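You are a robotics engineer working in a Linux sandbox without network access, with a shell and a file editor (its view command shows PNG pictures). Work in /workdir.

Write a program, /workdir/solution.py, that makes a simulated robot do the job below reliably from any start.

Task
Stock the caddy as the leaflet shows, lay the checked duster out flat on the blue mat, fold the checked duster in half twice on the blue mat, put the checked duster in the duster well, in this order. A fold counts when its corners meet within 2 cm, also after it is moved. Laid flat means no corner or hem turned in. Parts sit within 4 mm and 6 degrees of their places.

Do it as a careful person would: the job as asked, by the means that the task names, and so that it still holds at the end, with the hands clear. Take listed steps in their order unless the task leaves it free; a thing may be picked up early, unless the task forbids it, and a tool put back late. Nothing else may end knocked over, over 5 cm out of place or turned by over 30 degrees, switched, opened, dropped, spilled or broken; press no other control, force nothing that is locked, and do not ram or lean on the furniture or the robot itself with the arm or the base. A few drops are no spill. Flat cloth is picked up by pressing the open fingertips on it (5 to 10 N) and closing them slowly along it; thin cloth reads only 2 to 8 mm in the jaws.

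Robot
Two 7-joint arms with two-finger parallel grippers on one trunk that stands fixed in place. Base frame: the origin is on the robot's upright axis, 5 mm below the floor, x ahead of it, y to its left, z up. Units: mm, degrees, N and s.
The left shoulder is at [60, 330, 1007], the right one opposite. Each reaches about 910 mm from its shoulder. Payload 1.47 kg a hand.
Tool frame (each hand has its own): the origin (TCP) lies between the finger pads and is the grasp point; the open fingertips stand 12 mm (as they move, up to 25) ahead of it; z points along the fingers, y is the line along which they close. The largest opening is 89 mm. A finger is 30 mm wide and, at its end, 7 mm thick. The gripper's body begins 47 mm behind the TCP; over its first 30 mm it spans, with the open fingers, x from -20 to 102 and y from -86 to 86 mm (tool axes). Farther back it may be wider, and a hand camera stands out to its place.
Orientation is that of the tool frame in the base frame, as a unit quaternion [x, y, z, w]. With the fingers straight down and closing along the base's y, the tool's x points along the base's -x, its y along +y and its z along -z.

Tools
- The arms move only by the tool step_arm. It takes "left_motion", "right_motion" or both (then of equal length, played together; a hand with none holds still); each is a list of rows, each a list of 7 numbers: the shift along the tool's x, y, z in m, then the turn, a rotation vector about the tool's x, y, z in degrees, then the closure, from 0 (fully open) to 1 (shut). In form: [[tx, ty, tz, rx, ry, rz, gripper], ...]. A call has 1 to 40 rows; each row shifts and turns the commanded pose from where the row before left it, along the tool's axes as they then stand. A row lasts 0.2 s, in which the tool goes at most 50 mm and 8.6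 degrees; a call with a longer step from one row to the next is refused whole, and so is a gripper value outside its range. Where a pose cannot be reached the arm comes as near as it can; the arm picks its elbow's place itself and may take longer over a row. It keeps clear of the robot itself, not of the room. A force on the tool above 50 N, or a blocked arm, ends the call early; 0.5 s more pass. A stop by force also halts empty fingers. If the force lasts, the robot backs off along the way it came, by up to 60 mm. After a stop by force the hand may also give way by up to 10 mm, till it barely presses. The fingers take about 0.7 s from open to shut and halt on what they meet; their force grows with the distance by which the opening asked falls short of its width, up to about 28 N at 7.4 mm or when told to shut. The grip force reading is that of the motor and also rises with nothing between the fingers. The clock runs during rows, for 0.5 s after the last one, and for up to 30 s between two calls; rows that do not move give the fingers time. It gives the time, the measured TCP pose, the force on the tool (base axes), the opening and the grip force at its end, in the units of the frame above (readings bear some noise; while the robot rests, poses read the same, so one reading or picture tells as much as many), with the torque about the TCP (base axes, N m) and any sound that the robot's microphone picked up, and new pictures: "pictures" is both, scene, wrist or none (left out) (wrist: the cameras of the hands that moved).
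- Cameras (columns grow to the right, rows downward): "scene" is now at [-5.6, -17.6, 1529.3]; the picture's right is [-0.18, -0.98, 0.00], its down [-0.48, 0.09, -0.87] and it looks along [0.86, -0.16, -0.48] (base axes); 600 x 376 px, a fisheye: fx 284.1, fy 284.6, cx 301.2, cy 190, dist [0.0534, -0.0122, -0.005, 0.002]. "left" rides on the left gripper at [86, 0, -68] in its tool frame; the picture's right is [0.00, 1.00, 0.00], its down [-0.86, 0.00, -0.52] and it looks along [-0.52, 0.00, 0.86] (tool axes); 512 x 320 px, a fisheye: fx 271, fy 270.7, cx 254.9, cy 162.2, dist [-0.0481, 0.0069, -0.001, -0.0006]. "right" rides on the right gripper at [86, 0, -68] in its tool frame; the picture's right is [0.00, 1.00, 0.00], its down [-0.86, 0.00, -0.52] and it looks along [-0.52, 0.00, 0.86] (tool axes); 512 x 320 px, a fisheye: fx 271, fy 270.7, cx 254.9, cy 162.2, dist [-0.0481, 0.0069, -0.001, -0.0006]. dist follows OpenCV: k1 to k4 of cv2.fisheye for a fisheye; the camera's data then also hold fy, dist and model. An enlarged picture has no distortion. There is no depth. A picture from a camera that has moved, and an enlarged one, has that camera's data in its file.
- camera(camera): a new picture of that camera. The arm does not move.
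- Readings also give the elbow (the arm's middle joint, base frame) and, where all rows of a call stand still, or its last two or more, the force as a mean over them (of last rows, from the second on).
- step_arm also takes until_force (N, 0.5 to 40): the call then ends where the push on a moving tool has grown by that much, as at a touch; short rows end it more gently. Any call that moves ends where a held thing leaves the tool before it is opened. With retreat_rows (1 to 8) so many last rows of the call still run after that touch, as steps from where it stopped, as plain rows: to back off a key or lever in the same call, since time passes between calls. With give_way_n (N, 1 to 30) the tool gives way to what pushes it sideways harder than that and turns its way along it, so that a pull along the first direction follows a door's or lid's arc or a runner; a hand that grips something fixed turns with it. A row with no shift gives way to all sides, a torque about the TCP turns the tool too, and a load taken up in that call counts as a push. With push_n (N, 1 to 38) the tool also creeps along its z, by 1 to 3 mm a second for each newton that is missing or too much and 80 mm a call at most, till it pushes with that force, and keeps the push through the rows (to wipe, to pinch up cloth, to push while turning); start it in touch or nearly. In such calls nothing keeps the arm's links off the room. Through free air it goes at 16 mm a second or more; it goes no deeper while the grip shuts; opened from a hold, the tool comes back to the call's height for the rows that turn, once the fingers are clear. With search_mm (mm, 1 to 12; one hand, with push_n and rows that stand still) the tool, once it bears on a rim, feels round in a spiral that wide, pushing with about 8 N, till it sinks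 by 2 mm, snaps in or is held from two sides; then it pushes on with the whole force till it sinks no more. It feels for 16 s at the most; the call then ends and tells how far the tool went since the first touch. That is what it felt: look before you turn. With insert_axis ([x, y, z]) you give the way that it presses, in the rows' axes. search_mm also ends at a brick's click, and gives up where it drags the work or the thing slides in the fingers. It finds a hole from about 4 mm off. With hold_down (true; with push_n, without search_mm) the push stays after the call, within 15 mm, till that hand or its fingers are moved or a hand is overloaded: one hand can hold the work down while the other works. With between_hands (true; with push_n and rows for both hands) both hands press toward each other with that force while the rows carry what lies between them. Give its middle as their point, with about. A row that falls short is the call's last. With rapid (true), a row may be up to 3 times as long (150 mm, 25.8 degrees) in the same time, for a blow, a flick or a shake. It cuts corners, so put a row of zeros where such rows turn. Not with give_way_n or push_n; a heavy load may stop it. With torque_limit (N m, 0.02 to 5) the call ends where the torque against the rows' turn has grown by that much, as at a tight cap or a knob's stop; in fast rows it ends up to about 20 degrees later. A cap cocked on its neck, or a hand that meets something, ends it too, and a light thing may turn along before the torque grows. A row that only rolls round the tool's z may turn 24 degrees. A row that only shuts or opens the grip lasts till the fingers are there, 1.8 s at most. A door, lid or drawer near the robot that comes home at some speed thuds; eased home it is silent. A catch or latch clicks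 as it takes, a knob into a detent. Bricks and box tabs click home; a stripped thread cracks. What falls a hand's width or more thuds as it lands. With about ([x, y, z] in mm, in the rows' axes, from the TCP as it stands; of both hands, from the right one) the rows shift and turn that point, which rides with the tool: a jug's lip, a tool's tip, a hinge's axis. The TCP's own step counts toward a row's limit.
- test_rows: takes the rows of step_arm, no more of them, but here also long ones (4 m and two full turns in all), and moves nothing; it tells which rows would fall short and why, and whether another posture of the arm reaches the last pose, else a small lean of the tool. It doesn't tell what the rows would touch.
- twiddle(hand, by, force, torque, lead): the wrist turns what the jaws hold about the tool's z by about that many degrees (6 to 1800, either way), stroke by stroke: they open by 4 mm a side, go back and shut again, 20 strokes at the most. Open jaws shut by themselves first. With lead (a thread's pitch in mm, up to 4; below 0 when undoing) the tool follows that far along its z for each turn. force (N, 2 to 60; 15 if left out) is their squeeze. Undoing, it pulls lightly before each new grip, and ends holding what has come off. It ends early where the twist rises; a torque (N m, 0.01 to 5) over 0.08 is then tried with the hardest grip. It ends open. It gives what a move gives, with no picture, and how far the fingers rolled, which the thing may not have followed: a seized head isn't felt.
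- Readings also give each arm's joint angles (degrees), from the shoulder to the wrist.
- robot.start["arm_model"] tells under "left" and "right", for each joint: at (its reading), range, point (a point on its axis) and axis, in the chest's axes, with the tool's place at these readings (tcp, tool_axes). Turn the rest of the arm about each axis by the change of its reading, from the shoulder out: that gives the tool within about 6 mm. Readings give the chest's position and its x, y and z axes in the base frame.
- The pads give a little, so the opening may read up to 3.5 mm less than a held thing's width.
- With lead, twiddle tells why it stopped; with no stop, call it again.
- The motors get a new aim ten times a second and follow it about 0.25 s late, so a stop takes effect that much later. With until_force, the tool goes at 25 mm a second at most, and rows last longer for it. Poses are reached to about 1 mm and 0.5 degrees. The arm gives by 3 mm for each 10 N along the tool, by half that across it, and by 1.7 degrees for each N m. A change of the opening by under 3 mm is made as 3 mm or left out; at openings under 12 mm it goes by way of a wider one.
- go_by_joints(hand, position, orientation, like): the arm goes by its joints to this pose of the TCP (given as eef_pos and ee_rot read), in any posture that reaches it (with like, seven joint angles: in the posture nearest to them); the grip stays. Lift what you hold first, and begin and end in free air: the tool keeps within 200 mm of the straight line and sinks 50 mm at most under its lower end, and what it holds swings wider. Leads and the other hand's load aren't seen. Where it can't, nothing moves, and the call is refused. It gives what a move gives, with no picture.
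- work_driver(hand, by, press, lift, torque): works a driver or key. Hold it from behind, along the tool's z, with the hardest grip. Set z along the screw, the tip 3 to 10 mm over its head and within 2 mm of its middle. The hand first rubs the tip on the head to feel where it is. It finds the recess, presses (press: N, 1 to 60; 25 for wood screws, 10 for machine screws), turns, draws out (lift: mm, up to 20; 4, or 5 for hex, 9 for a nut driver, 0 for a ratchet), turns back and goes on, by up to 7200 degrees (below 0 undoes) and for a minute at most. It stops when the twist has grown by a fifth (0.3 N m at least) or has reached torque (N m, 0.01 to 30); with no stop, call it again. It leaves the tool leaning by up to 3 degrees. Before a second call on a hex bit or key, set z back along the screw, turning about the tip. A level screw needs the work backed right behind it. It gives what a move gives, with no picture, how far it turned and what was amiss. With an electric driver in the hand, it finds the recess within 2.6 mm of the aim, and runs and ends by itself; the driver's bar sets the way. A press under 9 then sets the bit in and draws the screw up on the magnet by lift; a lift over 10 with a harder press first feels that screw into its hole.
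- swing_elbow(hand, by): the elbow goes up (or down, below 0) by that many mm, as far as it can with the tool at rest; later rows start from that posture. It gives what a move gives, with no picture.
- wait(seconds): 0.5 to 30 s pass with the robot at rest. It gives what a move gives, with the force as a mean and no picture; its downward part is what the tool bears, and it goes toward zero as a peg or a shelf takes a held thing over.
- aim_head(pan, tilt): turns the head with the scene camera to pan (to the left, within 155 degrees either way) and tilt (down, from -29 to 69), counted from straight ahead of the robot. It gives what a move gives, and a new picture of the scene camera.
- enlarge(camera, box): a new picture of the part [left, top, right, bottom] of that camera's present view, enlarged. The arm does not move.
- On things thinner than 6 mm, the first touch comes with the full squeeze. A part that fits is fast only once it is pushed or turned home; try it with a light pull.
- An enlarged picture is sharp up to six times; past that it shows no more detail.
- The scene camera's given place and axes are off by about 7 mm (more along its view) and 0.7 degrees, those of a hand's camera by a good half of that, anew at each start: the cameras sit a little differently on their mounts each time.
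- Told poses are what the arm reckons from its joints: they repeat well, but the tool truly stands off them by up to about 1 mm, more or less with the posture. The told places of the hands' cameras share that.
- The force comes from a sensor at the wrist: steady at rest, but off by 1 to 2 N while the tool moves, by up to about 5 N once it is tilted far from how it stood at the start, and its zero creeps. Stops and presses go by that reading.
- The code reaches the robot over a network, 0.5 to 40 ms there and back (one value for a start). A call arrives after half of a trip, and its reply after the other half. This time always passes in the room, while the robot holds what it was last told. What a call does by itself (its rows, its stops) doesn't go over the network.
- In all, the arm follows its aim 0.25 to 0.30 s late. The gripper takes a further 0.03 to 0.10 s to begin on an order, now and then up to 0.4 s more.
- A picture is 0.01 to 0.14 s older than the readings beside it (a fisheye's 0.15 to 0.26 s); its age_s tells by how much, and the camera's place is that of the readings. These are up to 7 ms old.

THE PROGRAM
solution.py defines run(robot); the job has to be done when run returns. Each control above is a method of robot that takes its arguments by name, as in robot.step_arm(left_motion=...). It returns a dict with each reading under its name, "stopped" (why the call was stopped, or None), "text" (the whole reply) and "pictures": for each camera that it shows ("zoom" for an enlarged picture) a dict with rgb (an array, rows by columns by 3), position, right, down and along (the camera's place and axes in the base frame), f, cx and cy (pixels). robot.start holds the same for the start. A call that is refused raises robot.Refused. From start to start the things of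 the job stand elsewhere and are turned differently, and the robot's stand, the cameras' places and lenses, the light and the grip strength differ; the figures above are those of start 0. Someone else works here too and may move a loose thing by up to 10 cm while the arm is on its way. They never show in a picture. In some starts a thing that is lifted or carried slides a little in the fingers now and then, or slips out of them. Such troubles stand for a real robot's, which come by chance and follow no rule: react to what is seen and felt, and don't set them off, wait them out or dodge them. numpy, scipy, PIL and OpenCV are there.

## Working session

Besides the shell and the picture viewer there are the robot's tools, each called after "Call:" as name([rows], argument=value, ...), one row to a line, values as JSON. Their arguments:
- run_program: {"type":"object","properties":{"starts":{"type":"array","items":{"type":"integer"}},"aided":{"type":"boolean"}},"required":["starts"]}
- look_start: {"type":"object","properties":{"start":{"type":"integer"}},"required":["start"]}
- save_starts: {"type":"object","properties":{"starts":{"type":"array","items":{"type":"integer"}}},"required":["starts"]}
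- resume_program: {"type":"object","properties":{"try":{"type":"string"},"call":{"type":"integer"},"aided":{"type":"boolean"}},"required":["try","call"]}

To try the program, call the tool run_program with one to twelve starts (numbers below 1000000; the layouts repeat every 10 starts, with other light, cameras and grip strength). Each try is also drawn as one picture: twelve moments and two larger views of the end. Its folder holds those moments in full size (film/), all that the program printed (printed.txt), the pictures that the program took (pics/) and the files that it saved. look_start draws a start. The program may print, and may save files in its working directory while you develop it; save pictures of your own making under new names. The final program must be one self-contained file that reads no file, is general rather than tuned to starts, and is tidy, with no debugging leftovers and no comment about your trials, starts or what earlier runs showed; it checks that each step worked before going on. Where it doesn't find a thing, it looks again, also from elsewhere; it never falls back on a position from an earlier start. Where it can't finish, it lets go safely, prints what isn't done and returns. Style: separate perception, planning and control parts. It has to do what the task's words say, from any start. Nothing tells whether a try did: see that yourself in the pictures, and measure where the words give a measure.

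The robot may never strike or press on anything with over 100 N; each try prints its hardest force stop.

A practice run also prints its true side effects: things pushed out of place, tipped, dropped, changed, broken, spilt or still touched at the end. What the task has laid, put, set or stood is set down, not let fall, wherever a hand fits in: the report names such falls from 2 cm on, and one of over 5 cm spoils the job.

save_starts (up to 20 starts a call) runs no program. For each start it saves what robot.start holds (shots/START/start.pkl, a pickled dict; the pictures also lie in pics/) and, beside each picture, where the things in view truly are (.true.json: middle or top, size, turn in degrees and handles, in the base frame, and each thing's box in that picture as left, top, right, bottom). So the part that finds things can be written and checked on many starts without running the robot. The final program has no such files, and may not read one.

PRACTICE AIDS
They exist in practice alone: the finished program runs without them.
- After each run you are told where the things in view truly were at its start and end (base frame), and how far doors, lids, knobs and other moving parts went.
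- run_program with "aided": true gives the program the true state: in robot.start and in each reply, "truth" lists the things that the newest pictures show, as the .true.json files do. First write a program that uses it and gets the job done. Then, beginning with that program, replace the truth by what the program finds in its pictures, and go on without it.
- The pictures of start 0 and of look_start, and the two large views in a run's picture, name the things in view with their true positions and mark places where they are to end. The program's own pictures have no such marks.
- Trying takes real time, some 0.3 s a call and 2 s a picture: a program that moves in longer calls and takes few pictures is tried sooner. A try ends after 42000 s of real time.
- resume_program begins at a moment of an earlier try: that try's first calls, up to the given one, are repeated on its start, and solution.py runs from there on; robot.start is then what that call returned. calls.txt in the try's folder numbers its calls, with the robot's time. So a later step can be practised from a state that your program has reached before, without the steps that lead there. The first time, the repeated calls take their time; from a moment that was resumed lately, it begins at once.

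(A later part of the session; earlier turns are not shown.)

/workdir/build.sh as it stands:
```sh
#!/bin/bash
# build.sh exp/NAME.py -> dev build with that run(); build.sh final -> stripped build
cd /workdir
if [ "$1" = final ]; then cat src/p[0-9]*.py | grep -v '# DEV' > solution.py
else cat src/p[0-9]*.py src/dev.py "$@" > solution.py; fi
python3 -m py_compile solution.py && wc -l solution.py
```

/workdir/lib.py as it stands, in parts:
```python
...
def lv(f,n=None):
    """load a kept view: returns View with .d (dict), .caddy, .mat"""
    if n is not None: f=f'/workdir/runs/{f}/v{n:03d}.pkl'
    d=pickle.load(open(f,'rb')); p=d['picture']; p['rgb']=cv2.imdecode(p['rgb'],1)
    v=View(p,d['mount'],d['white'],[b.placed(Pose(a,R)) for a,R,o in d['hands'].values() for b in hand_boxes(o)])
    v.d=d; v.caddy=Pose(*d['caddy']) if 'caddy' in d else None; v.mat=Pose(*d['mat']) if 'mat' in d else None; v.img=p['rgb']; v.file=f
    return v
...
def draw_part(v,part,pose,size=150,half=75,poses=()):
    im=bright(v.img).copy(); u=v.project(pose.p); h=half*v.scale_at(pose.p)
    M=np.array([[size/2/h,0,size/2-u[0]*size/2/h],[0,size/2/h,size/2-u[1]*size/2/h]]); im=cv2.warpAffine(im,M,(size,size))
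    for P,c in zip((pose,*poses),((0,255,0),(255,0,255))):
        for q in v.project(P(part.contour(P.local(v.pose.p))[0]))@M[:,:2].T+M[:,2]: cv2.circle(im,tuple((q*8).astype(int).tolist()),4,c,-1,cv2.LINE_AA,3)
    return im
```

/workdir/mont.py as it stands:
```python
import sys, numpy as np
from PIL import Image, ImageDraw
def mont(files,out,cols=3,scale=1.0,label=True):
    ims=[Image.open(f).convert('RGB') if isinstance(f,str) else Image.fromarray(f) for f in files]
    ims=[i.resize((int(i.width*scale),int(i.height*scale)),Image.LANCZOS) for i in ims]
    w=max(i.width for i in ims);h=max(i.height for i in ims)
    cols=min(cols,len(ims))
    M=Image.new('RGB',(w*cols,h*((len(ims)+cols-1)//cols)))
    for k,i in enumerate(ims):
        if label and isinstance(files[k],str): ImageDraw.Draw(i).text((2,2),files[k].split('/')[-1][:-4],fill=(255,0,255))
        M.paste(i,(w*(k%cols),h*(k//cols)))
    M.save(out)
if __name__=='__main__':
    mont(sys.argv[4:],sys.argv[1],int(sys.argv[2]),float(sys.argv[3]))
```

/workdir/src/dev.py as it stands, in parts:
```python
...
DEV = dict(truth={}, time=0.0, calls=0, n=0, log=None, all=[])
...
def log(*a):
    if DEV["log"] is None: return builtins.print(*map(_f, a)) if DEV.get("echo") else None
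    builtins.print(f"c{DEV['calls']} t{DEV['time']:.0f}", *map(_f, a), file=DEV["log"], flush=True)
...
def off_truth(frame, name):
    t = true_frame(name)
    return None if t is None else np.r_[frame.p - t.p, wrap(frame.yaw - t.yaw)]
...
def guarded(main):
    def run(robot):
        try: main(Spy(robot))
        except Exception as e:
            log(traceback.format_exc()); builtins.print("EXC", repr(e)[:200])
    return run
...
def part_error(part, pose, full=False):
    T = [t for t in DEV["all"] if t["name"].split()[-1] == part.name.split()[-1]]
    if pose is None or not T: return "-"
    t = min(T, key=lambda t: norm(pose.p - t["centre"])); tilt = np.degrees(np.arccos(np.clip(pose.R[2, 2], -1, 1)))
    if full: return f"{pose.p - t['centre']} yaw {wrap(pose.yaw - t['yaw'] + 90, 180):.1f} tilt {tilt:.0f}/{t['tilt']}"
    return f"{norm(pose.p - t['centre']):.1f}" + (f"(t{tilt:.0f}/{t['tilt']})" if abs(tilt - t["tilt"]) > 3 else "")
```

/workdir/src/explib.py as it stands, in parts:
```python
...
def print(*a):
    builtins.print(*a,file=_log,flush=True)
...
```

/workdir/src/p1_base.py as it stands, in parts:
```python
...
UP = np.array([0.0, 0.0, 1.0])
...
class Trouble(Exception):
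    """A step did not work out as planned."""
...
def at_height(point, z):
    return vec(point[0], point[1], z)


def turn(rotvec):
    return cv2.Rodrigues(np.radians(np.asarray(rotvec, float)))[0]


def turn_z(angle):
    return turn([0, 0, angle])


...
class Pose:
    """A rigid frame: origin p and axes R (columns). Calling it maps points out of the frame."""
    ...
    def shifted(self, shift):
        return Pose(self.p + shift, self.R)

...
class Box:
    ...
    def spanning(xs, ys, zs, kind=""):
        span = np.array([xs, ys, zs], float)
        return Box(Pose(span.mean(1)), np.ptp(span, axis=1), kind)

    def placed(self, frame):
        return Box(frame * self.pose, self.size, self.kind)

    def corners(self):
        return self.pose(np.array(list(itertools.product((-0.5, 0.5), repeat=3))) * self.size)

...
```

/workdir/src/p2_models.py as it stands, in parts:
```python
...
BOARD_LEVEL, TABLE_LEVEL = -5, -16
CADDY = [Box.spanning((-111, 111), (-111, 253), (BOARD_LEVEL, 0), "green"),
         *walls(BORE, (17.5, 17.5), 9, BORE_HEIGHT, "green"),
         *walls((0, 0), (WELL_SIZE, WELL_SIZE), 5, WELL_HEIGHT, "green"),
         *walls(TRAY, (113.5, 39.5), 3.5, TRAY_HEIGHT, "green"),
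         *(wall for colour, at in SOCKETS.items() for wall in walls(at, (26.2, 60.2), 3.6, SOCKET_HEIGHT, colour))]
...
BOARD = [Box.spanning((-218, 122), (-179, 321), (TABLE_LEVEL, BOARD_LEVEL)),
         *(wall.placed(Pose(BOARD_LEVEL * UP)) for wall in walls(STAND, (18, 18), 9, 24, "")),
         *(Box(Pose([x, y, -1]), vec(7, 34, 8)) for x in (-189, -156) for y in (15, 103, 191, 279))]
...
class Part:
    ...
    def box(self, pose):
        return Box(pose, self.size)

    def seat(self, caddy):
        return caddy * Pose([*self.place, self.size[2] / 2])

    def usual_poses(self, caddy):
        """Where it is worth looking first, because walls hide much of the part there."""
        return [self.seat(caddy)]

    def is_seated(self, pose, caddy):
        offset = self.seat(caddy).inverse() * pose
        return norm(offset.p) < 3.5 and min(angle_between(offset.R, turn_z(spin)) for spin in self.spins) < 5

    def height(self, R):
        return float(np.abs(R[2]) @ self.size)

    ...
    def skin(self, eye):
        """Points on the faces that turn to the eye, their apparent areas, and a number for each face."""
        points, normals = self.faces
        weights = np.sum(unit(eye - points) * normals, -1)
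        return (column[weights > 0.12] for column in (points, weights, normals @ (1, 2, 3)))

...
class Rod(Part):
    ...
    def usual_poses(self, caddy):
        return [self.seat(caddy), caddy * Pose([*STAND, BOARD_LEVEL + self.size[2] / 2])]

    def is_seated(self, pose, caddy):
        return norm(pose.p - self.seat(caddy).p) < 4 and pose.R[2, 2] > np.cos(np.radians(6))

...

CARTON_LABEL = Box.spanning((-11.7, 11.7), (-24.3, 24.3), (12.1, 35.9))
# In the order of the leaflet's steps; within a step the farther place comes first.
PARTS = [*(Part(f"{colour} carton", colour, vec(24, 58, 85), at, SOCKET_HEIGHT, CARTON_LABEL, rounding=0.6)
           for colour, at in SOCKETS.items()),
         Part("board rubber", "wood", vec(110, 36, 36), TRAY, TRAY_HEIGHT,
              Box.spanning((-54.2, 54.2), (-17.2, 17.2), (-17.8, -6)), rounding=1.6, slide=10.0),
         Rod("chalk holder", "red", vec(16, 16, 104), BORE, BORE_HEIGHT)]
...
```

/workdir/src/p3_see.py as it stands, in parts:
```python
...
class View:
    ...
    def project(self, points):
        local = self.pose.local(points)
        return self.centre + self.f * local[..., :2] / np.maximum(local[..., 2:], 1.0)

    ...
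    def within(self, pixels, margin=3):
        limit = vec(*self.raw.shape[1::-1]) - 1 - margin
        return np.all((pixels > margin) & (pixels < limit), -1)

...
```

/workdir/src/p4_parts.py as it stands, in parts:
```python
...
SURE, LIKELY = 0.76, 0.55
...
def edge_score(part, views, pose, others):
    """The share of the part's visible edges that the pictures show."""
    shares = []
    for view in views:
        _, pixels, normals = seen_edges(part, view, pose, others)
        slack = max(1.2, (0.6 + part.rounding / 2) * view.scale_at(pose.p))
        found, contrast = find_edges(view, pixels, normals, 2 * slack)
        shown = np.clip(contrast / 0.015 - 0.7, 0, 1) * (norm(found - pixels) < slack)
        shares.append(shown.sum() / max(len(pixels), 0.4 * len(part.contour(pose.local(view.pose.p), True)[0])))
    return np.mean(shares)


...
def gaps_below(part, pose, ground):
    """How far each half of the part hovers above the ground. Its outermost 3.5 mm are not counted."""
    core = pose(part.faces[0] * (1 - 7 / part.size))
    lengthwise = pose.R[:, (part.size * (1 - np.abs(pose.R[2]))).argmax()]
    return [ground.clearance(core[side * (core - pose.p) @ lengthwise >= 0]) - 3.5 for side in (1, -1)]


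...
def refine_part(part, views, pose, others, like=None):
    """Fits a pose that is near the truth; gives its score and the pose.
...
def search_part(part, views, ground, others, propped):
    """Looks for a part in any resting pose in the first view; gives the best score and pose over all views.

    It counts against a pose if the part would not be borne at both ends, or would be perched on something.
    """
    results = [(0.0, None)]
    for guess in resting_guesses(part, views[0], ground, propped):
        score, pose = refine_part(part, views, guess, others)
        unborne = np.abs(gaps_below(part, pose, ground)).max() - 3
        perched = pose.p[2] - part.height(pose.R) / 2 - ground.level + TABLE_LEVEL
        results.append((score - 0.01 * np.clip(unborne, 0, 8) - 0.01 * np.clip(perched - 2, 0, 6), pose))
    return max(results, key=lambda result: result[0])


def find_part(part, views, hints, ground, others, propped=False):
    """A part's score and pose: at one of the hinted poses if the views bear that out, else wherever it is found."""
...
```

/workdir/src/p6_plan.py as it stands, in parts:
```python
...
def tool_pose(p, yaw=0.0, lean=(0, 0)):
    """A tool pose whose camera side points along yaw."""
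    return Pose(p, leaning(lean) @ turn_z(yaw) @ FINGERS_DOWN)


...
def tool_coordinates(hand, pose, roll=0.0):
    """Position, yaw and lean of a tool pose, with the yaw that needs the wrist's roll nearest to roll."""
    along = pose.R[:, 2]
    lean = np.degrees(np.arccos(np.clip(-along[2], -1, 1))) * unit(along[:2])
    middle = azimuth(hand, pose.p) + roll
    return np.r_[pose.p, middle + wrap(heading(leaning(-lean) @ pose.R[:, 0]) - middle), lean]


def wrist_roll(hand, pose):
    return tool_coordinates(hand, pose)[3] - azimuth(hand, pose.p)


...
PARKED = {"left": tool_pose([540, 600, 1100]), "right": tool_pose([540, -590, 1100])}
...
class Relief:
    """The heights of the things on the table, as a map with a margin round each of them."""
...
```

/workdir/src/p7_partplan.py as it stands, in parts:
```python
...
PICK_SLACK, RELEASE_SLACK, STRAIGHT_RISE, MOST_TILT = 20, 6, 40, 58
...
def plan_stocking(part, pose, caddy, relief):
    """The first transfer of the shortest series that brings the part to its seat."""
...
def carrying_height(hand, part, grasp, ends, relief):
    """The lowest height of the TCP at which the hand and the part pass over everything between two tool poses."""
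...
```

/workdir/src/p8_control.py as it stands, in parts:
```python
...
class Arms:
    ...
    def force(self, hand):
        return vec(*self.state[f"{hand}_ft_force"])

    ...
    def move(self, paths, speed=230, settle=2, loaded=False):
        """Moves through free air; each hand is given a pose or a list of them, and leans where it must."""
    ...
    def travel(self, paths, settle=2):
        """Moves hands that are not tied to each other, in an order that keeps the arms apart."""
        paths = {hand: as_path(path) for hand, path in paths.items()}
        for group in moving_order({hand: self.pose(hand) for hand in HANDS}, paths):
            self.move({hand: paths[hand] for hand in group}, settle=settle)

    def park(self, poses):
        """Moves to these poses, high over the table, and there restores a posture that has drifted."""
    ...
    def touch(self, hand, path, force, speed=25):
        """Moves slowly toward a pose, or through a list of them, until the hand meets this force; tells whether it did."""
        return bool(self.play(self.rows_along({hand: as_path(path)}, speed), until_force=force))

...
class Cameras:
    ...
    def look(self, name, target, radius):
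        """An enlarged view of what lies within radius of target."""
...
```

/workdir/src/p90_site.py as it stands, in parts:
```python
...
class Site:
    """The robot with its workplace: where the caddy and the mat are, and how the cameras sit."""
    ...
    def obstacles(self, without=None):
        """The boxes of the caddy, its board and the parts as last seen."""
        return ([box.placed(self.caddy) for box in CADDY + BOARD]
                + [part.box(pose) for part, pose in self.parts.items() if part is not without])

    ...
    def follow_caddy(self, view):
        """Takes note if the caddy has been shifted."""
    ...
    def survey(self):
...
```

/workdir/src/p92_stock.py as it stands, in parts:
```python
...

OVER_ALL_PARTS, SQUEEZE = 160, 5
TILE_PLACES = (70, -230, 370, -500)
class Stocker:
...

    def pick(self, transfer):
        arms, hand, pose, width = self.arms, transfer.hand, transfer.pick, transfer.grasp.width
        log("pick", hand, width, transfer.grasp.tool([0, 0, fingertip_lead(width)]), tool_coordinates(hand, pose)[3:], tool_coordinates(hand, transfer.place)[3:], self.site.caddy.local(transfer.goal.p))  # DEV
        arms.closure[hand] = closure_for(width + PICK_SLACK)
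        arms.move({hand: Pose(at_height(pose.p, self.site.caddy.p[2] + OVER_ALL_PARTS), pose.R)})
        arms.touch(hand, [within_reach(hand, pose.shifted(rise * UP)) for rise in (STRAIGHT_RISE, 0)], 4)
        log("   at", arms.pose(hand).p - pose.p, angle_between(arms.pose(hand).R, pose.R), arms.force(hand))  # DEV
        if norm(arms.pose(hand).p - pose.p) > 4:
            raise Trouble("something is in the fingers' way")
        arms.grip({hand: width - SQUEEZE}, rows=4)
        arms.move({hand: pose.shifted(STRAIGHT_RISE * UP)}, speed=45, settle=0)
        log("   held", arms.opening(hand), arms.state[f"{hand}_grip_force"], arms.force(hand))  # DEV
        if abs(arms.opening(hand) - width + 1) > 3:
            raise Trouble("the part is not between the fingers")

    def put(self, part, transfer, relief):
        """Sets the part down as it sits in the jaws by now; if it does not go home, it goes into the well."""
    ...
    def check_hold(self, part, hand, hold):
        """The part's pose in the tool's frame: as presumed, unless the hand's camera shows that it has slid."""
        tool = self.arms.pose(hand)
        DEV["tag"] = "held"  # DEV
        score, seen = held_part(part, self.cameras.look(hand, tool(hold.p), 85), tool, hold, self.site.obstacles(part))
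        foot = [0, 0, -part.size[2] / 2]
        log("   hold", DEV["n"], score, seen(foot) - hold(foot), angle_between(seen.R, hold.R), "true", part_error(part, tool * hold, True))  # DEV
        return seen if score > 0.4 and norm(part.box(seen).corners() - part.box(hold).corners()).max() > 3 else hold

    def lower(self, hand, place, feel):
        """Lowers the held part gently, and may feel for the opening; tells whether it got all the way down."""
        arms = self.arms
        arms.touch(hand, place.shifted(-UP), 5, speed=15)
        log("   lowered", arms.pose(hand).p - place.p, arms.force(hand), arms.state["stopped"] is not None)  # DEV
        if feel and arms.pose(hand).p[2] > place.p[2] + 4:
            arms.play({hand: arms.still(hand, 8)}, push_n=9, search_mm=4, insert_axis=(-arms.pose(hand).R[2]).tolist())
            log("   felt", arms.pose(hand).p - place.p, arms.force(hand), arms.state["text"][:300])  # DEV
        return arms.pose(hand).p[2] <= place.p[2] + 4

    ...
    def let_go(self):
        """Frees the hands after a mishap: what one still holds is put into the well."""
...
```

```bash
cd /workdir && sed -i 's/return (column\[weights > 0.12\] for column in (points, weights, normals @ (1, 2, 3)))/return [column[weights > 0.12] for column in (points, weights, normals @ (1, 2, 3))]/' src/p2_models.py
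cat > tmp/p2.sh <<'E'
cd /workdir; (OMP_NUM_THREADS=1 python3 tmp/p2.py 036_start38 > tmp/o1 2>&1 & OMP_NUM_THREADS=1 python3 tmp/p2.py 036_start39 036_start31 > tmp/o2 2>&1; wait); cat tmp/o1 tmp/o2
E
bash tmp/p2.sh
```

```text
38 15 blue c 0.88 1.0 | 0.90 [ 0.64  0.2  -0.79] yaw 0.3 tilt 1/0 1.2s 0.1s
      held 16  | 0.99 [0.7  0.04 1.08] yaw 0.1 tilt 0/0 0.0s | 0.99 1.4 0.1s | 0.99 1.2 1.9s
38 19 pink c 0.89 4.7 | 0.93 [ 0.61  0.51 -0.97] yaw 0.0 tilt 0/0 0.8s 1.1s
      held 20  | 0.97 [ 1.24 -0.34  1.26] yaw 0.2 tilt 0/0 0.0s | 0.97 1.9 0.1s | 0.96 1.9 1.3s
38 25 yellow 0.98 0.5 | 0.84 [-0.25 -0.07  0.71] yaw 78.4 tilt 90/90 1.6s 0.0s
      held 26  | 0.90 [ 0.11 -1.06  0.04] yaw -0.0 tilt 0/0 0.0s | 0.91 2.5(t5/0) 0.1s | 0.90 5.0(t8/0) 3.2s
38 31 yellow 0.81 0.9 | 0.88 [ 0.75 -0.11  0.64] yaw 0.3 tilt 0/0 1.7s 0.1s
38 36 yellow 0.80 1.0 | 0.87 [ 0.89 -0.22  0.53] yaw 0.3 tilt 0/0 1.7s 0.0s
38 41 yellow 0.81 0.9 | 0.88 [ 0.83 -0.05  0.45] yaw 0.5 tilt 0/0 1.6s 0.1s
      held 42  | 0.64 [ 0.24 14.87 -7.32] yaw 0.0 tilt 8/75 2.8s | 0.67 20.4(t9/75) 2.8s | 0.56 15.9(t10/75) 2.8s
38 47 yellow 0.52 662.7(t87/115) | 0.46 [  41.53 -686.77  -44.87] yaw -68.4 tilt 86/115 2.0s 3.1s
38 52 yellow 0.53 658.0(t95/115) | 0.44 [  41.99 -686.48  -45.9 ] yaw -61.4 tilt 87/115 2.0s 3.1s
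38 57 yellow 0.54 658.0(t94/115) | 0.47 [  17.03 -741.87  -19.26] yaw 36.1 tilt 179/115 1.9s 3.0s
39 16 blue c 0.95 1.5 | 0.93 [ 0.19 -0.05 -1.15] yaw 0.9 tilt 0/0 0.8s 0.1s
      held 17  | 0.97 [ 0.23 -0.65  0.15] yaw 0.1 tilt 0/0 0.0s | 0.97 0.7 0.1s | 0.97 0.7 1.8s
39 22 pink c 1.00 0.9 | 1.00 [ 0.25 -0.12 -0.91] yaw -49.6 tilt 89/90 0.8s 0.0s
      held 23  | 0.96 [-0.33 -0.44 -0.52] yaw -0.0 tilt 0/1 0.0s | 0.93 1.3 0.1s | 0.94 0.7 1.2s
39 28 pink c 0.86 1.5 | 0.94 [-0.12 -0.21 -1.21] yaw -0.0 tilt 0/0 0.8s 0.1s
      held 29  | 1.00 [ 0.79 -0.55 -0.13] yaw 0.1 tilt 0/1 0.0s | 1.00 1.0 0.1s | 1.00 1.0 1.3s
39 34 yellow 0.99 1.7 | 0.97 [ 0.68 -0.18 -1.07] yaw 0.7 tilt 0/0 1.2s 0.0s
      held 35  | 0.97 [-0.05 -0.45  0.29] yaw -0.1 tilt 0/0 0.1s | 0.91 0.8 0.1s | 0.86 0.9 1.4s
      held 36  | 0.89 [ 0.07 -0.09  0.41] yaw 0.1 tilt 4/4 0.1s | 0.79 1.7 3.6s | 0.89 0.5 1.3s
      held 37  | 0.70 [-1.21 -0.99  2.09] yaw 0.2 tilt 10/6 3.5s | 0.78 1.5 3.5s | 0.70 4.8 3.5s
39 42 white  0.92 1.5 | 0.92 [ 0.27 -0.4  -1.16] yaw 0.9 tilt 0/0 2.5s 0.1s
      held 43  | 0.91 [ 0.73 -0.49 -0.12] yaw -0.0 tilt 0/1 0.0s | 0.93 0.9 0.1s | 0.99 0.9 1.3s
39 48 board  0.74 16.2 | 0.74 [ 0.62 -2.75 -1.08] yaw -1.4 tilt 6/15 1.6s 3.0s
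39 50 board  0.95 1.1 | 0.93 [ 0.1  -0.49 -0.17] yaw -0.3 tilt 1/0 1.9s 0.1s
      held 51  | 0.89 [ 0.39 -0.54  1.58] yaw 0.3 tilt 0/0 0.0s | 0.93 1.4 0.5s | 0.90 1.4 2.0s
31 13 blue c 0.95 1.1 | 0.93 [ 0.5  -0.16 -0.14] yaw -0.0 tilt 0/0 1.1s 0.1s
      held 14  | 0.92 [ 1.56 -0.14  1.88] yaw -0.0 tilt 0/0 0.0s | 0.92 2.5 0.1s | 0.92 2.4 1.8s
      held 15  | 0.92 [ 0.91 -0.2   2.09] yaw 0.1 tilt 0/1 0.0s | 0.92 2.3 0.1s | 0.92 2.2 1.8s
31 17 pink c 0.96 0.9 | 0.96 [0.3  0.39 0.01] yaw -0.5 tilt 0/0 0.7s 0.1s
      held 18  | 0.97 [ 1.62 -0.14  1.51] yaw -0.0 tilt 0/1 0.0s | 0.97 2.3 0.1s | 0.96 2.1 1.9s
31 23 yellow 0.99 4.0 | 0.96 [-0.74 -1.08  0.28] yaw 0.1 tilt 1/0 1.5s 0.1s
      held 24  | 0.98 [ 1.06 -0.06  1.81] yaw -0.0 tilt 0/0 0.0s | 0.98 2.2 0.1s | 0.98 2.2 1.3s
31 29 white  0.93 0.5 | 0.93 [ 0.47 -0.14  0.05] yaw 0.1 tilt 0/0 2.1s 0.1s
      held 30  | 0.98 [ 1.05 -0.51  1.25] yaw -0.0 tilt 1/1 0.0s | 0.98 1.8 0.1s | 0.99 1.8 1.3s
      held 31  | 0.91 [ 1.3  -1.03  1.53] yaw 0.0 tilt 1/0 0.0s | 0.92 2.3 0.1s | 0.95 2.3 1.3s
31 36 board  0.92 0.9 | 0.88 [-0.94 -0.41  0.12] yaw -0.2 tilt 0/0 1.7s 0.1s
      held 37  | 0.88 [ 1.96 -0.8   3.11] yaw 0.2 tilt 0/0 0.0s | 0.83 4.2 3.3s | 0.88 3.6 1.5s
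```

```bash
cd /workdir && python3 - <<'E'
p='src/p2_models.py'; s=open(p).read()
s=s.replace("Box.spanning((-54.2, 54.2), (-17.2, 17.2), (-17.8, -6)), rounding=1.6","Box.spanning((-54.5, 54.5), (-17.5, 17.5), (-17.8, -6)), rounding=1.0")
s=s.replace("(-11.7, 11.7)","(-12, 12)").replace("CARTON_LABEL, rounding=0.6","CARTON_LABEL")
open(p,'w').write(s)
E
sed -i 's/(0.6 + part.rounding \/ 2)/(0.7 + part.rounding \/ 2)/' src/p4_parts.py
cat > tmp/q.py <<'E'
import sys; sys.path.insert(0,'/workdir')
from lib import *
run='036_start39'; v=lv(run,48); DEV['all']=v.d['truth']; part=PARTS[4]; ims=[]
others=[b.placed(v.caddy) for b in CADDY+BOARD]; g=Relief(v.mat,others,0)
T=[t for t in v.d['truth'] if 'rubber' in t['name']][0]; print(T)
for n in (44,45):
    h=lv(run,n)
    s1,p1=find_part(part,[h],[],g,others); s2,p2=find_part(part,[h,v],[p1],g,others)
    print(n,s1,part_error(part,p1,True),s2,part_error(part,p2,True))
    for a in (15,-15):
        P=Pose(T['centre'],turn_z(T['yaw']+90)@turn([a,0,0])); s3,p3=refine_part(part,[h,v],P,others,P); print('  ',a,s3,part_error(part,p3,True),gaps_below(part,p3,g), p3.p[2] - part.height(p3.R) / 2 - g.level + TABLE_LEVEL)
    ims+=[draw_part(h,part,p2,400),draw_part(v,part,p2,400)]
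mont(ims,'tmp/a.png',4)
run='036_start38'; h=lv(run,43); DEV['all']=h.d['truth']; part=PARTS[2]
others=[b.placed(h.caddy) for b in CADDY+BOARD]+[p.box(p.seat(h.caddy)) for p in PARTS[:2]]; g=Relief(h.mat,others,0); t=time.time()
s1,p1=find_part(part,[h],[],g,others,True); print(s1,part_error(part,p1,True),time.time()-t)
E
python3 tmp/q.py
```

```text
{'name': 'board rubber', 'centre': [581.0, 165.0, 762.0], 'size': [36.0, 110.0, 36.0], 'yaw': 116.0, 'tilt': 15, 'foot_top_z': [735.0, 789.0]}
44 0.39276050386049505 [117.97  32.53  25.12] yaw -21.4 tilt 97/15 0.8576216562077265 [-2.69 -1.74  2.29] yaw -1.1 tilt 14/15
   15 0.30284391301392033 [ 1.38 -0.63 -1.29] yaw -1.4 tilt 17/15 [np.float64(4.88013035062761), np.float64(-7.284446277995016)] -13.820732189372052
   -15 0.9170635556091725 [-0.67 -0.71  0.09] yaw -1.0 tilt 14/15 [np.float64(1.31023518493123), np.float64(0.40671715309918)] -13.330481812498988
45 0.6378449351396014 [-1.31 -2.34  1.06] yaw -3.3 tilt 9/15 0.9342094539385316 [-0.56 -0.72 -0.48] yaw -1.4 tilt 14/15
   15 0.33332996502273177 [ 1.43 -0.84 -1.58] yaw -0.2 tilt 18/15 [np.float64(5.147127635033939), np.float64(-7.3554066183173745)] -13.949791715903984
   -15 0.9113270988625425 [-0.71 -0.65 -0.28] yaw -1.1 tilt 14/15 [np.float64(0.8972594432824508), np.float64(0.31448054864392816)] -14.027093162897017
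0.9545328230428561 [-2.67 -1.48  3.25] yaw -0.4 tilt 115/115 12.735817670822144
```

View /workdir/tmp/a.png

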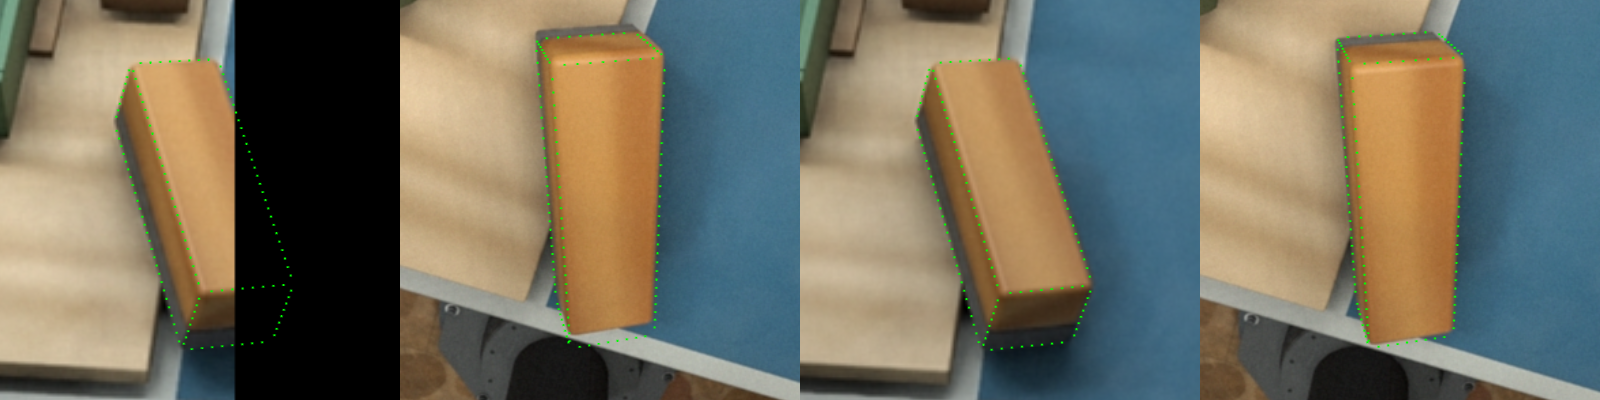

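```bash
cd /workdir && python3 - <<'E'
p='src/p4_parts.py'; s=open(p).read()
s=s.replace("0.01 * np.clip(perched - 2, 0, 6)","0.01 * np.clip(perched + 3, 0, 7)")
open(p,'w').write(s)
p='src/p92_stock.py'; s=open(p).read()
a=s.index('OVER_ALL_PARTS, SQUEEZE'); b=s.index('    def pick(self')
s=s[:a]+'''OVER_ALL_PARTS, SQUEEZE, TRIES_PER_PART = 160, 5, 9
TILE_PLACES = (70, -230, 370, -500)


class Stocker:
    """Brings each part to its seat."""

    def __init__(self, site):
        self.site, self.arms, self.cameras = site, site.arms, site.cameras
        self.tiles = {}

    def stock(self):
        tries = dict.fromkeys(PARTS, 0)
        self.take_stock()
        while part := next((part for part in self.missing() if tries[part] < TRIES_PER_PART), None):
            tries[part] += 1
            try:
                self.bring(part)
            except Trouble:
                log("TROUBLE", traceback.format_exc().splitlines()[-1])  # DEV
                self.let_go()
            self.take_stock()

    def missing(self):
        poses = self.site.parts
        return [part for part in PARTS if part not in poses or not part.is_seated(poses[part], self.site.caddy)]

    def tile(self, y):
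        if y not in self.tiles:
            DEV["tag"] = "tile"  # DEV
            self.tiles[y] = self.cameras.look("scene", self.site.caddy([-60, y, 20]), 280)
        return self.tiles[y]

    def take_stock(self):
        """Looks from the head where the caddy and all parts are now."""
        site = self.site
        self.arms.park(PARKED)
        self.tiles.clear()
        site.follow_caddy(self.tile(TILE_PLACES[0]))
        for part in PARTS:
            self.look_for(part, ((self.tile(y), propped) for propped in (False, True) for y in TILE_PLACES))
        log("STOCK", DEV["n"], off_truth(site.caddy, "duster well"), " ".join(f"{p.colour}:{DEV['scores'][p]:.2f}{'S' * (p not in self.missing())}/{part_error(p, site.parts.get(p))}" for p in PARTS))  # DEV

    def look_for(self, part, searches):
        """Goes through the searches until one shows the part for sure, and notes its likeliest pose."""
        site, best = self.site, (LIKELY, None)
        for view, propped in searches:
            score, pose = self.find(part, [view], propped)
            if score > best[0] and view.within(view.project(part.box(pose).corners())).all():
                best = score, pose
                if score > SURE or part.is_seated(pose, site.caddy):
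                    break
        site.parts.pop(part, None)
        if best[1]:
            site.parts[part] = best[1]
        DEV.setdefault("scores", {})[part] = best[0]  # DEV

    def find(self, part, views, propped):
        site = self.site
        hints = part.usual_poses(site.caddy) + [pose for known, pose in site.parts.items() if known is part]
        return find_part(part, views, hints, site.relief(without=part, margin=0), site.obstacles(without=part), propped)

    def sweep(self):
        """Searches with the hands' cameras, which see behind what hides a part from the head."""
        for hand, spots in (("left", ((-150, 0), (50, 0), (50, 280), (-150, 280))), ("right", ((-150, -260), (30, -260)))):
            for spot in spots:
                place = self.site.caddy([*spot, 0])
                self.arms.travel({hand: tool_pose(place + [-40, 0, OVER_ALL_PARTS + 60], 0, (15, 0))}, settle=3)
                view = self.cameras.look(hand, place, 220)
                yield from ((view, propped) for propped in (False, True))
            self.arms.park(PARKED)

    def bring(self, part):
        """Moves a part to its seat, or to where it can be gripped better."""
        if part not in self.site.parts:
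            self.look_for(part, self.sweep())
            self.arms.park(PARKED)
        if part not in self.site.parts:
            raise Trouble(f"the {part.name} is not to be seen")
        relief = self.site.relief(without=part, margin=0)
        transfer = self.inspect(part, relief)
        self.pick(transfer)
        ends = transfer.pick, transfer.place
        level = carrying_height(transfer.hand, part, transfer.grasp, ends, relief)
        self.arms.move({transfer.hand: [*(Pose(at_height(end.p, level), end.R) for end in ends),
                                        transfer.place.shifted(STRAIGHT_RISE * UP)]}, speed=110, settle=3)
        self.put(part, transfer, relief)
        self.site.parts[part] = transfer.goal

    def inspect(self, part, relief):
        """Looks at the part from two sides, one of them close above, and plans its transfer."""
        site, place, best = self.site, self.site.parts[part].p, (0.0, None)
        draft = plan_stocking(part, site.parts[part], site.caddy, relief)
        DEV["tag"] = "close"  # DEV
        hand, views = draft.hand, [self.cameras.look("scene", place, 130)]
        self.arms.closure[hand] = 0.0
        for spin in (0, -np.copysign(100, wrist_roll(hand, draft.pick))):
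            yaw = tool_coordinates(hand, draft.pick)[3] + spin
            above = tool_pose(at_height(place, site.caddy.p[2] + OVER_ALL_PARTS), yaw)
            self.arms.travel({hand: [above.shifted(40 * UP), above]}, settle=3)
            DEV["tag"] = "above"  # DEV
            views.append(self.cameras.look(hand, place, 120))
            best = max(best, self.find(part, views[-2:], propped=bool(spin)), key=lambda found: found[0])
            log("inspect", DEV["n"], part.name, best[0], part_error(part, best[1], True))  # DEV
            if best[0] > SURE:
                break
        if best[0] < LIKELY:
            raise Trouble(f"the {part.name} is not where it was")
        site.parts[part] = best[1]
        transfer = plan_stocking(part, best[1], site.caddy, relief)
        if transfer.hand != hand:
            self.arms.park(PARKED)
        return transfer

'''+s[b:]
s=s.replace('''        arms.touch(hand, place.shifted(-UP), 5, speed=15)
        log("   lowered", arms.pose(hand).p - place.p, arms.force(hand), arms.state["stopped"] is not None)  # DEV
        if feel and arms.pose(hand).p[2] > place.p[2] + 4:
''','''        for force in (5, 9):
            arms.touch(hand, place.shifted(-UP), force, speed=15)
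            log("   lowered", arms.pose(hand).p - place.p, arms.force(hand), arms.state["stopped"] is not None)  # DEV
            if arms.pose(hand).p[2] <= place.p[2] + 4:
                return True
        if feel:
''')
s=s.replace('arms.state["text"][:300])','arms.state["text"].splitlines()[-1][:200])')
s=s.replace("score > 0.4 and norm","score > LIKELY and norm")
open(p,'w').write(s)
E
cat > exp/k1.py <<'E'
def main(robot):
    site = DEV["site"] = Site(robot); site.survey(); S = Stocker(site); S.stock()
    print([p.name for p in S.missing()], DEV["calls"])
run = guarded(main)
E
./build.sh exp/k1.py
```

```text
2177 solution.py
```

Call:
run_program(starts=[32,34,37,38,39], aided=true)

```text
start 32: the program ran to its end; ended at 257 s after 132 calls; force stops 0; side effects: none; picture: runs/037_start32/film.png
truly, at the start (base frame, mm): chalk carton middle [508.0, 498.0, 799.0], turned -104.0 degrees; chalk carton middle [542.0, 382.0, 799.0], turned -88.0 degrees; chalk carton middle [544.0, 294.0, 799.0], turned -88.0 degrees; chalk carton middle [547.0, 206.0, 799.0], turned -88.0 degrees; board rubber middle [548.0, -2.0, 773.0], turned -35.0 degrees; chalk holder middle [704.0, 40.0, 809.0], turned -88.0 degrees; checked duster middle [769.0, -246.0, 761.0], its own corners [[739.0, -202.0, 747.0], [676.0, -229.0, 758.0], [813.0, -377.0, 747.0], [809.0, -207.0, 748.0]], 30% lying open; blue mat top [699.0, -234.0, 746.0], turned -88.0 degrees; duster well top [720.0, 196.0, 762.0], turned -88.0 degrees; caddy kit board middle [670.0, 265.0, 763.0], turned -88.0 degrees; blackboard caddy middle [718.0, 267.0, 774.0], turned -88.0 degrees
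truly, at the end (base frame, mm): chalk carton middle [738.0, 411.0, 804.0], turned -88.0 degrees; chalk carton middle [634.0, 408.0, 804.0], turned -88.0 degrees; chalk carton middle [790.0, 413.0, 804.0], turned -89.0 degrees; chalk carton middle [687.0, 409.0, 804.0], turned -89.0 degrees; board rubber middle [761.0, 334.0, 780.0], turned -89.0 degrees; chalk holder middle [648.0, 331.0, 816.0], turned -58.0 degrees; checked duster middle [769.0, -246.0, 761.0], its own corners [[739.0, -202.0, 747.0], [676.0, -229.0, 758.0], [813.0, -377.0, 747.0], [809.0, -207.0, 748.0]], 30% lying open; blue mat top [699.0, -234.0, 746.0], turned -88.0 degrees; duster well top [720.0, 196.0, 762.0], turned -88.0 degrees
[] 132

start 34: the program ran to its end; ended at 651 s after 166 calls; force stops 0; side effects: none; picture: runs/037_start34/film.png
truly, at the start (base frame, mm): chalk carton middle [520.0, 564.0, 801.0], turned 79.0 degrees; chalk carton middle [562.0, 450.0, 801.0], turned -90.0 degrees; chalk carton middle [553.0, 174.0, 801.0], turned 165.0 degrees; chalk carton middle [562.0, 274.0, 801.0], turned -90.0 degrees; board rubber middle [627.0, 75.0, 776.0], turned 177.0 degrees; chalk holder middle [716.0, 105.0, 810.0], turned -90.0 degrees; checked duster middle [763.0, -196.0, 764.0], its own corners [[747.0, -145.0, 748.0], [671.0, -176.0, 763.0], [807.0, -312.0, 748.0], [799.0, -149.0, 753.0]], 29% lying open; blue mat top [704.0, -169.0, 747.0], turned -90.0 degrees; duster well top [736.0, 260.0, 763.0], turned -90.0 degrees; caddy kit board middle [687.0, 331.0, 765.0], turned -90.0 degrees; blackboard caddy middle [735.0, 331.0, 776.0], turned -90.0 degrees
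truly, at the end (base frame, mm): chalk carton middle [759.0, 474.0, 806.0], turned 91.0 degrees; chalk carton middle [655.0, 474.0, 806.0], turned -90.0 degrees; chalk carton middle [553.0, 174.0, 801.0], turned 165.0 degrees; chalk carton middle [707.0, 473.0, 806.0], turned -90.0 degrees; board rubber middle [780.0, 397.0, 781.0], turned -89.0 degrees; chalk holder middle [667.0, 397.0, 817.0], turned -76.0 degrees; checked duster middle [763.0, -196.0, 764.0], its own corners [[747.0, -145.0, 748.0], [671.0, -176.0, 763.0], [807.0, -312.0, 748.0], [799.0, -149.0, 753.0]], 29% lying open; blue mat top [704.0, -169.0, 747.0], turned -90.0 degrees; duster well top [736.0, 260.0, 763.0], turned -90.0 degrees
['blue carton'] 166

start 37: the program ran to its end; ended at 344 s after 181 calls; force stops 0; side effects: none; picture: runs/037_start37/film.png
truly, at the start (base frame, mm): chalk carton middle [525.0, 593.0, 785.0], turned -86.0 degrees; chalk carton middle [531.0, 505.0, 785.0], turned -86.0 degrees; chalk carton middle [538.0, 418.0, 785.0], turned -86.0 degrees; chalk carton middle [557.0, 206.0, 785.0], turned 16.0 degrees; board rubber middle [623.0, 126.0, 758.0], turned 132.0 degrees; chalk holder middle [710.0, 172.0, 795.0], turned -86.0 degrees; checked duster middle [705.0, -111.0, 749.0], its own corners [[679.0, -59.0, 733.0], [618.0, -80.0, 740.0], [744.0, -180.0, 733.0], [738.0, -51.0, 739.0]], 26% lying open; blue mat top [719.0, -102.0, 732.0], turned -86.0 degrees; duster well top [719.0, 328.0, 748.0], turned -86.0 degrees; caddy kit board middle [665.0, 395.0, 749.0], turned -86.0 degrees; blackboard caddy middle [713.0, 399.0, 760.0], turned -86.0 degrees
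truly, at the end (base frame, mm): chalk carton middle [726.0, 544.0, 790.0], turned -85.0 degrees; chalk carton middle [623.0, 536.0, 790.0], turned -85.0 degrees; chalk carton middle [778.0, 549.0, 790.0], turned -85.0 degrees; chalk carton middle [674.0, 540.0, 790.0], turned 94.0 degrees; board rubber middle [753.0, 468.0, 766.0], turned 95.0 degrees; chalk holder middle [640.0, 459.0, 802.0], turned -56.0 degrees; checked duster middle [705.0, -111.0, 749.0], its own corners [[679.0, -59.0, 733.0], [618.0, -80.0, 740.0], [744.0, -180.0, 733.0], [738.0, -51.0, 739.0]], 26% lying open; blue mat top [719.0, -102.0, 732.0], turned -86.0 degrees; duster well top [719.0, 329.0, 748.0], turned -85.0 degrees; blackboard caddy middle [713.0, 399.0, 760.0], turned -85.0 degrees; caddy kit board middle [665.0, 395.0, 749.0], turned -86.0 degrees
[] 181

start 38: the program ran to its end; ended at 365 s after 159 calls; force stops 0; side effects: none; picture: runs/037_start38/film.png
truly, at the start (base frame, mm): chalk carton middle [549.0, 411.0, 797.0], turned -90.0 degrees; chalk carton middle [549.0, 323.0, 797.0], turned -90.0 degrees; chalk carton middle [548.0, 235.0, 797.0], turned -90.0 degrees; chalk carton middle [617.0, -106.0, 756.0], turned -18.0 degrees; board rubber middle [535.0, 66.0, 773.0], turned -162.0 degrees; chalk holder middle [699.0, -24.0, 807.0], turned -90.0 degrees; checked duster middle [716.0, -341.0, 760.0], its own corners [[682.0, -305.0, 744.0], [632.0, -352.0, 758.0], [804.0, -436.0, 744.0], [738.0, -284.0, 747.0]], 26% lying open; blue mat top [684.0, -298.0, 744.0], turned -90.0 degrees; duster well top [720.0, 131.0, 760.0], turned -90.0 degrees; caddy kit board middle [673.0, 202.0, 761.0], turned -90.0 degrees; blackboard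 caddy middle [721.0, 202.0, 772.0], turned -90.0 degrees
truly, at the end (base frame, mm): chalk carton middle [746.0, 346.0, 802.0], turned -90.0 degrees; chalk carton middle [642.0, 345.0, 802.0], turned -91.0 degrees; chalk carton middle [798.0, 345.0, 802.0], turned -90.0 degrees; chalk carton middle [694.0, 346.0, 802.0], turned -91.0 degrees; board rubber middle [767.0, 268.0, 778.0], turned -90.0 degrees; chalk holder middle [653.0, 269.0, 814.0], turned -60.0 degrees; checked duster middle [716.0, -341.0, 760.0], its own corners [[682.0, -305.0, 744.0], [632.0, -352.0, 758.0], [804.0, -436.0, 744.0], [738.0, -284.0, 747.0]], 26% lying open; blue mat top [684.0, -298.0, 744.0], turned -90.0 degrees; duster well top [720.0, 131.0, 760.0], turned -90.0 degrees
[] 159

start 39: the program ran to its end; ended at 543 s after 207 calls; force stops 0; side effects: none; picture: runs/037_start39/film.png
truly, at the start (base frame, mm): chalk carton middle [485.0, 726.0, 747.0], turned 35.0 degrees; chalk carton middle [528.0, 544.0, 789.0], turned -86.0 degrees; chalk carton middle [535.0, 456.0, 789.0], turned -86.0 degrees; chalk carton middle [541.0, 368.0, 789.0], turned -86.0 degrees; board rubber middle [581.0, 165.0, 762.0], turned 116.0 degrees; chalk holder middle [707.0, 210.0, 798.0], turned -86.0 degrees; checked duster middle [790.0, -103.0, 752.0], its own corners [[773.0, -45.0, 736.0], [697.0, -81.0, 742.0], [850.0, -187.0, 736.0], [838.0, -42.0, 736.0]], 30% lying open; blue mat top [714.0, -64.0, 735.0], turned -86.0 degrees; duster well top [715.0, 366.0, 751.0], turned -86.0 degrees; caddy kit board middle [662.0, 434.0, 753.0], turned -86.0 degrees; blackboard caddy middle [710.0, 437.0, 764.0], turned -86.0 degrees
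truly, at the end (base frame, mm): chalk carton middle [724.0, 582.0, 794.0], turned -86.0 degrees; chalk carton middle [620.0, 575.0, 794.0], turned 94.0 degrees; chalk carton middle [775.0, 587.0, 794.0], turned -86.0 degrees; chalk carton middle [672.0, 578.0, 794.0], turned -86.0 degrees; board rubber middle [751.0, 507.0, 769.0], turned 94.0 degrees; chalk holder middle [638.0, 498.0, 805.0], turned -59.0 degrees; checked duster middle [790.0, -103.0, 752.0], its own corners [[773.0, -45.0, 736.0], [697.0, -81.0, 742.0], [850.0, -187.0, 736.0], [838.0, -42.0, 736.0]], 30% lying open; blue mat top [714.0, -64.0, 735.0], turned -86.0 degrees; duster well top [715.0, 367.0, 751.0], turned -86.0 degrees; caddy kit board middle [662.0, 434.0, 753.0], turned -86.0 degrees; blackboard caddy middle [710.0, 438.0, 764.0], turned -86.0 degrees
[] 207
```

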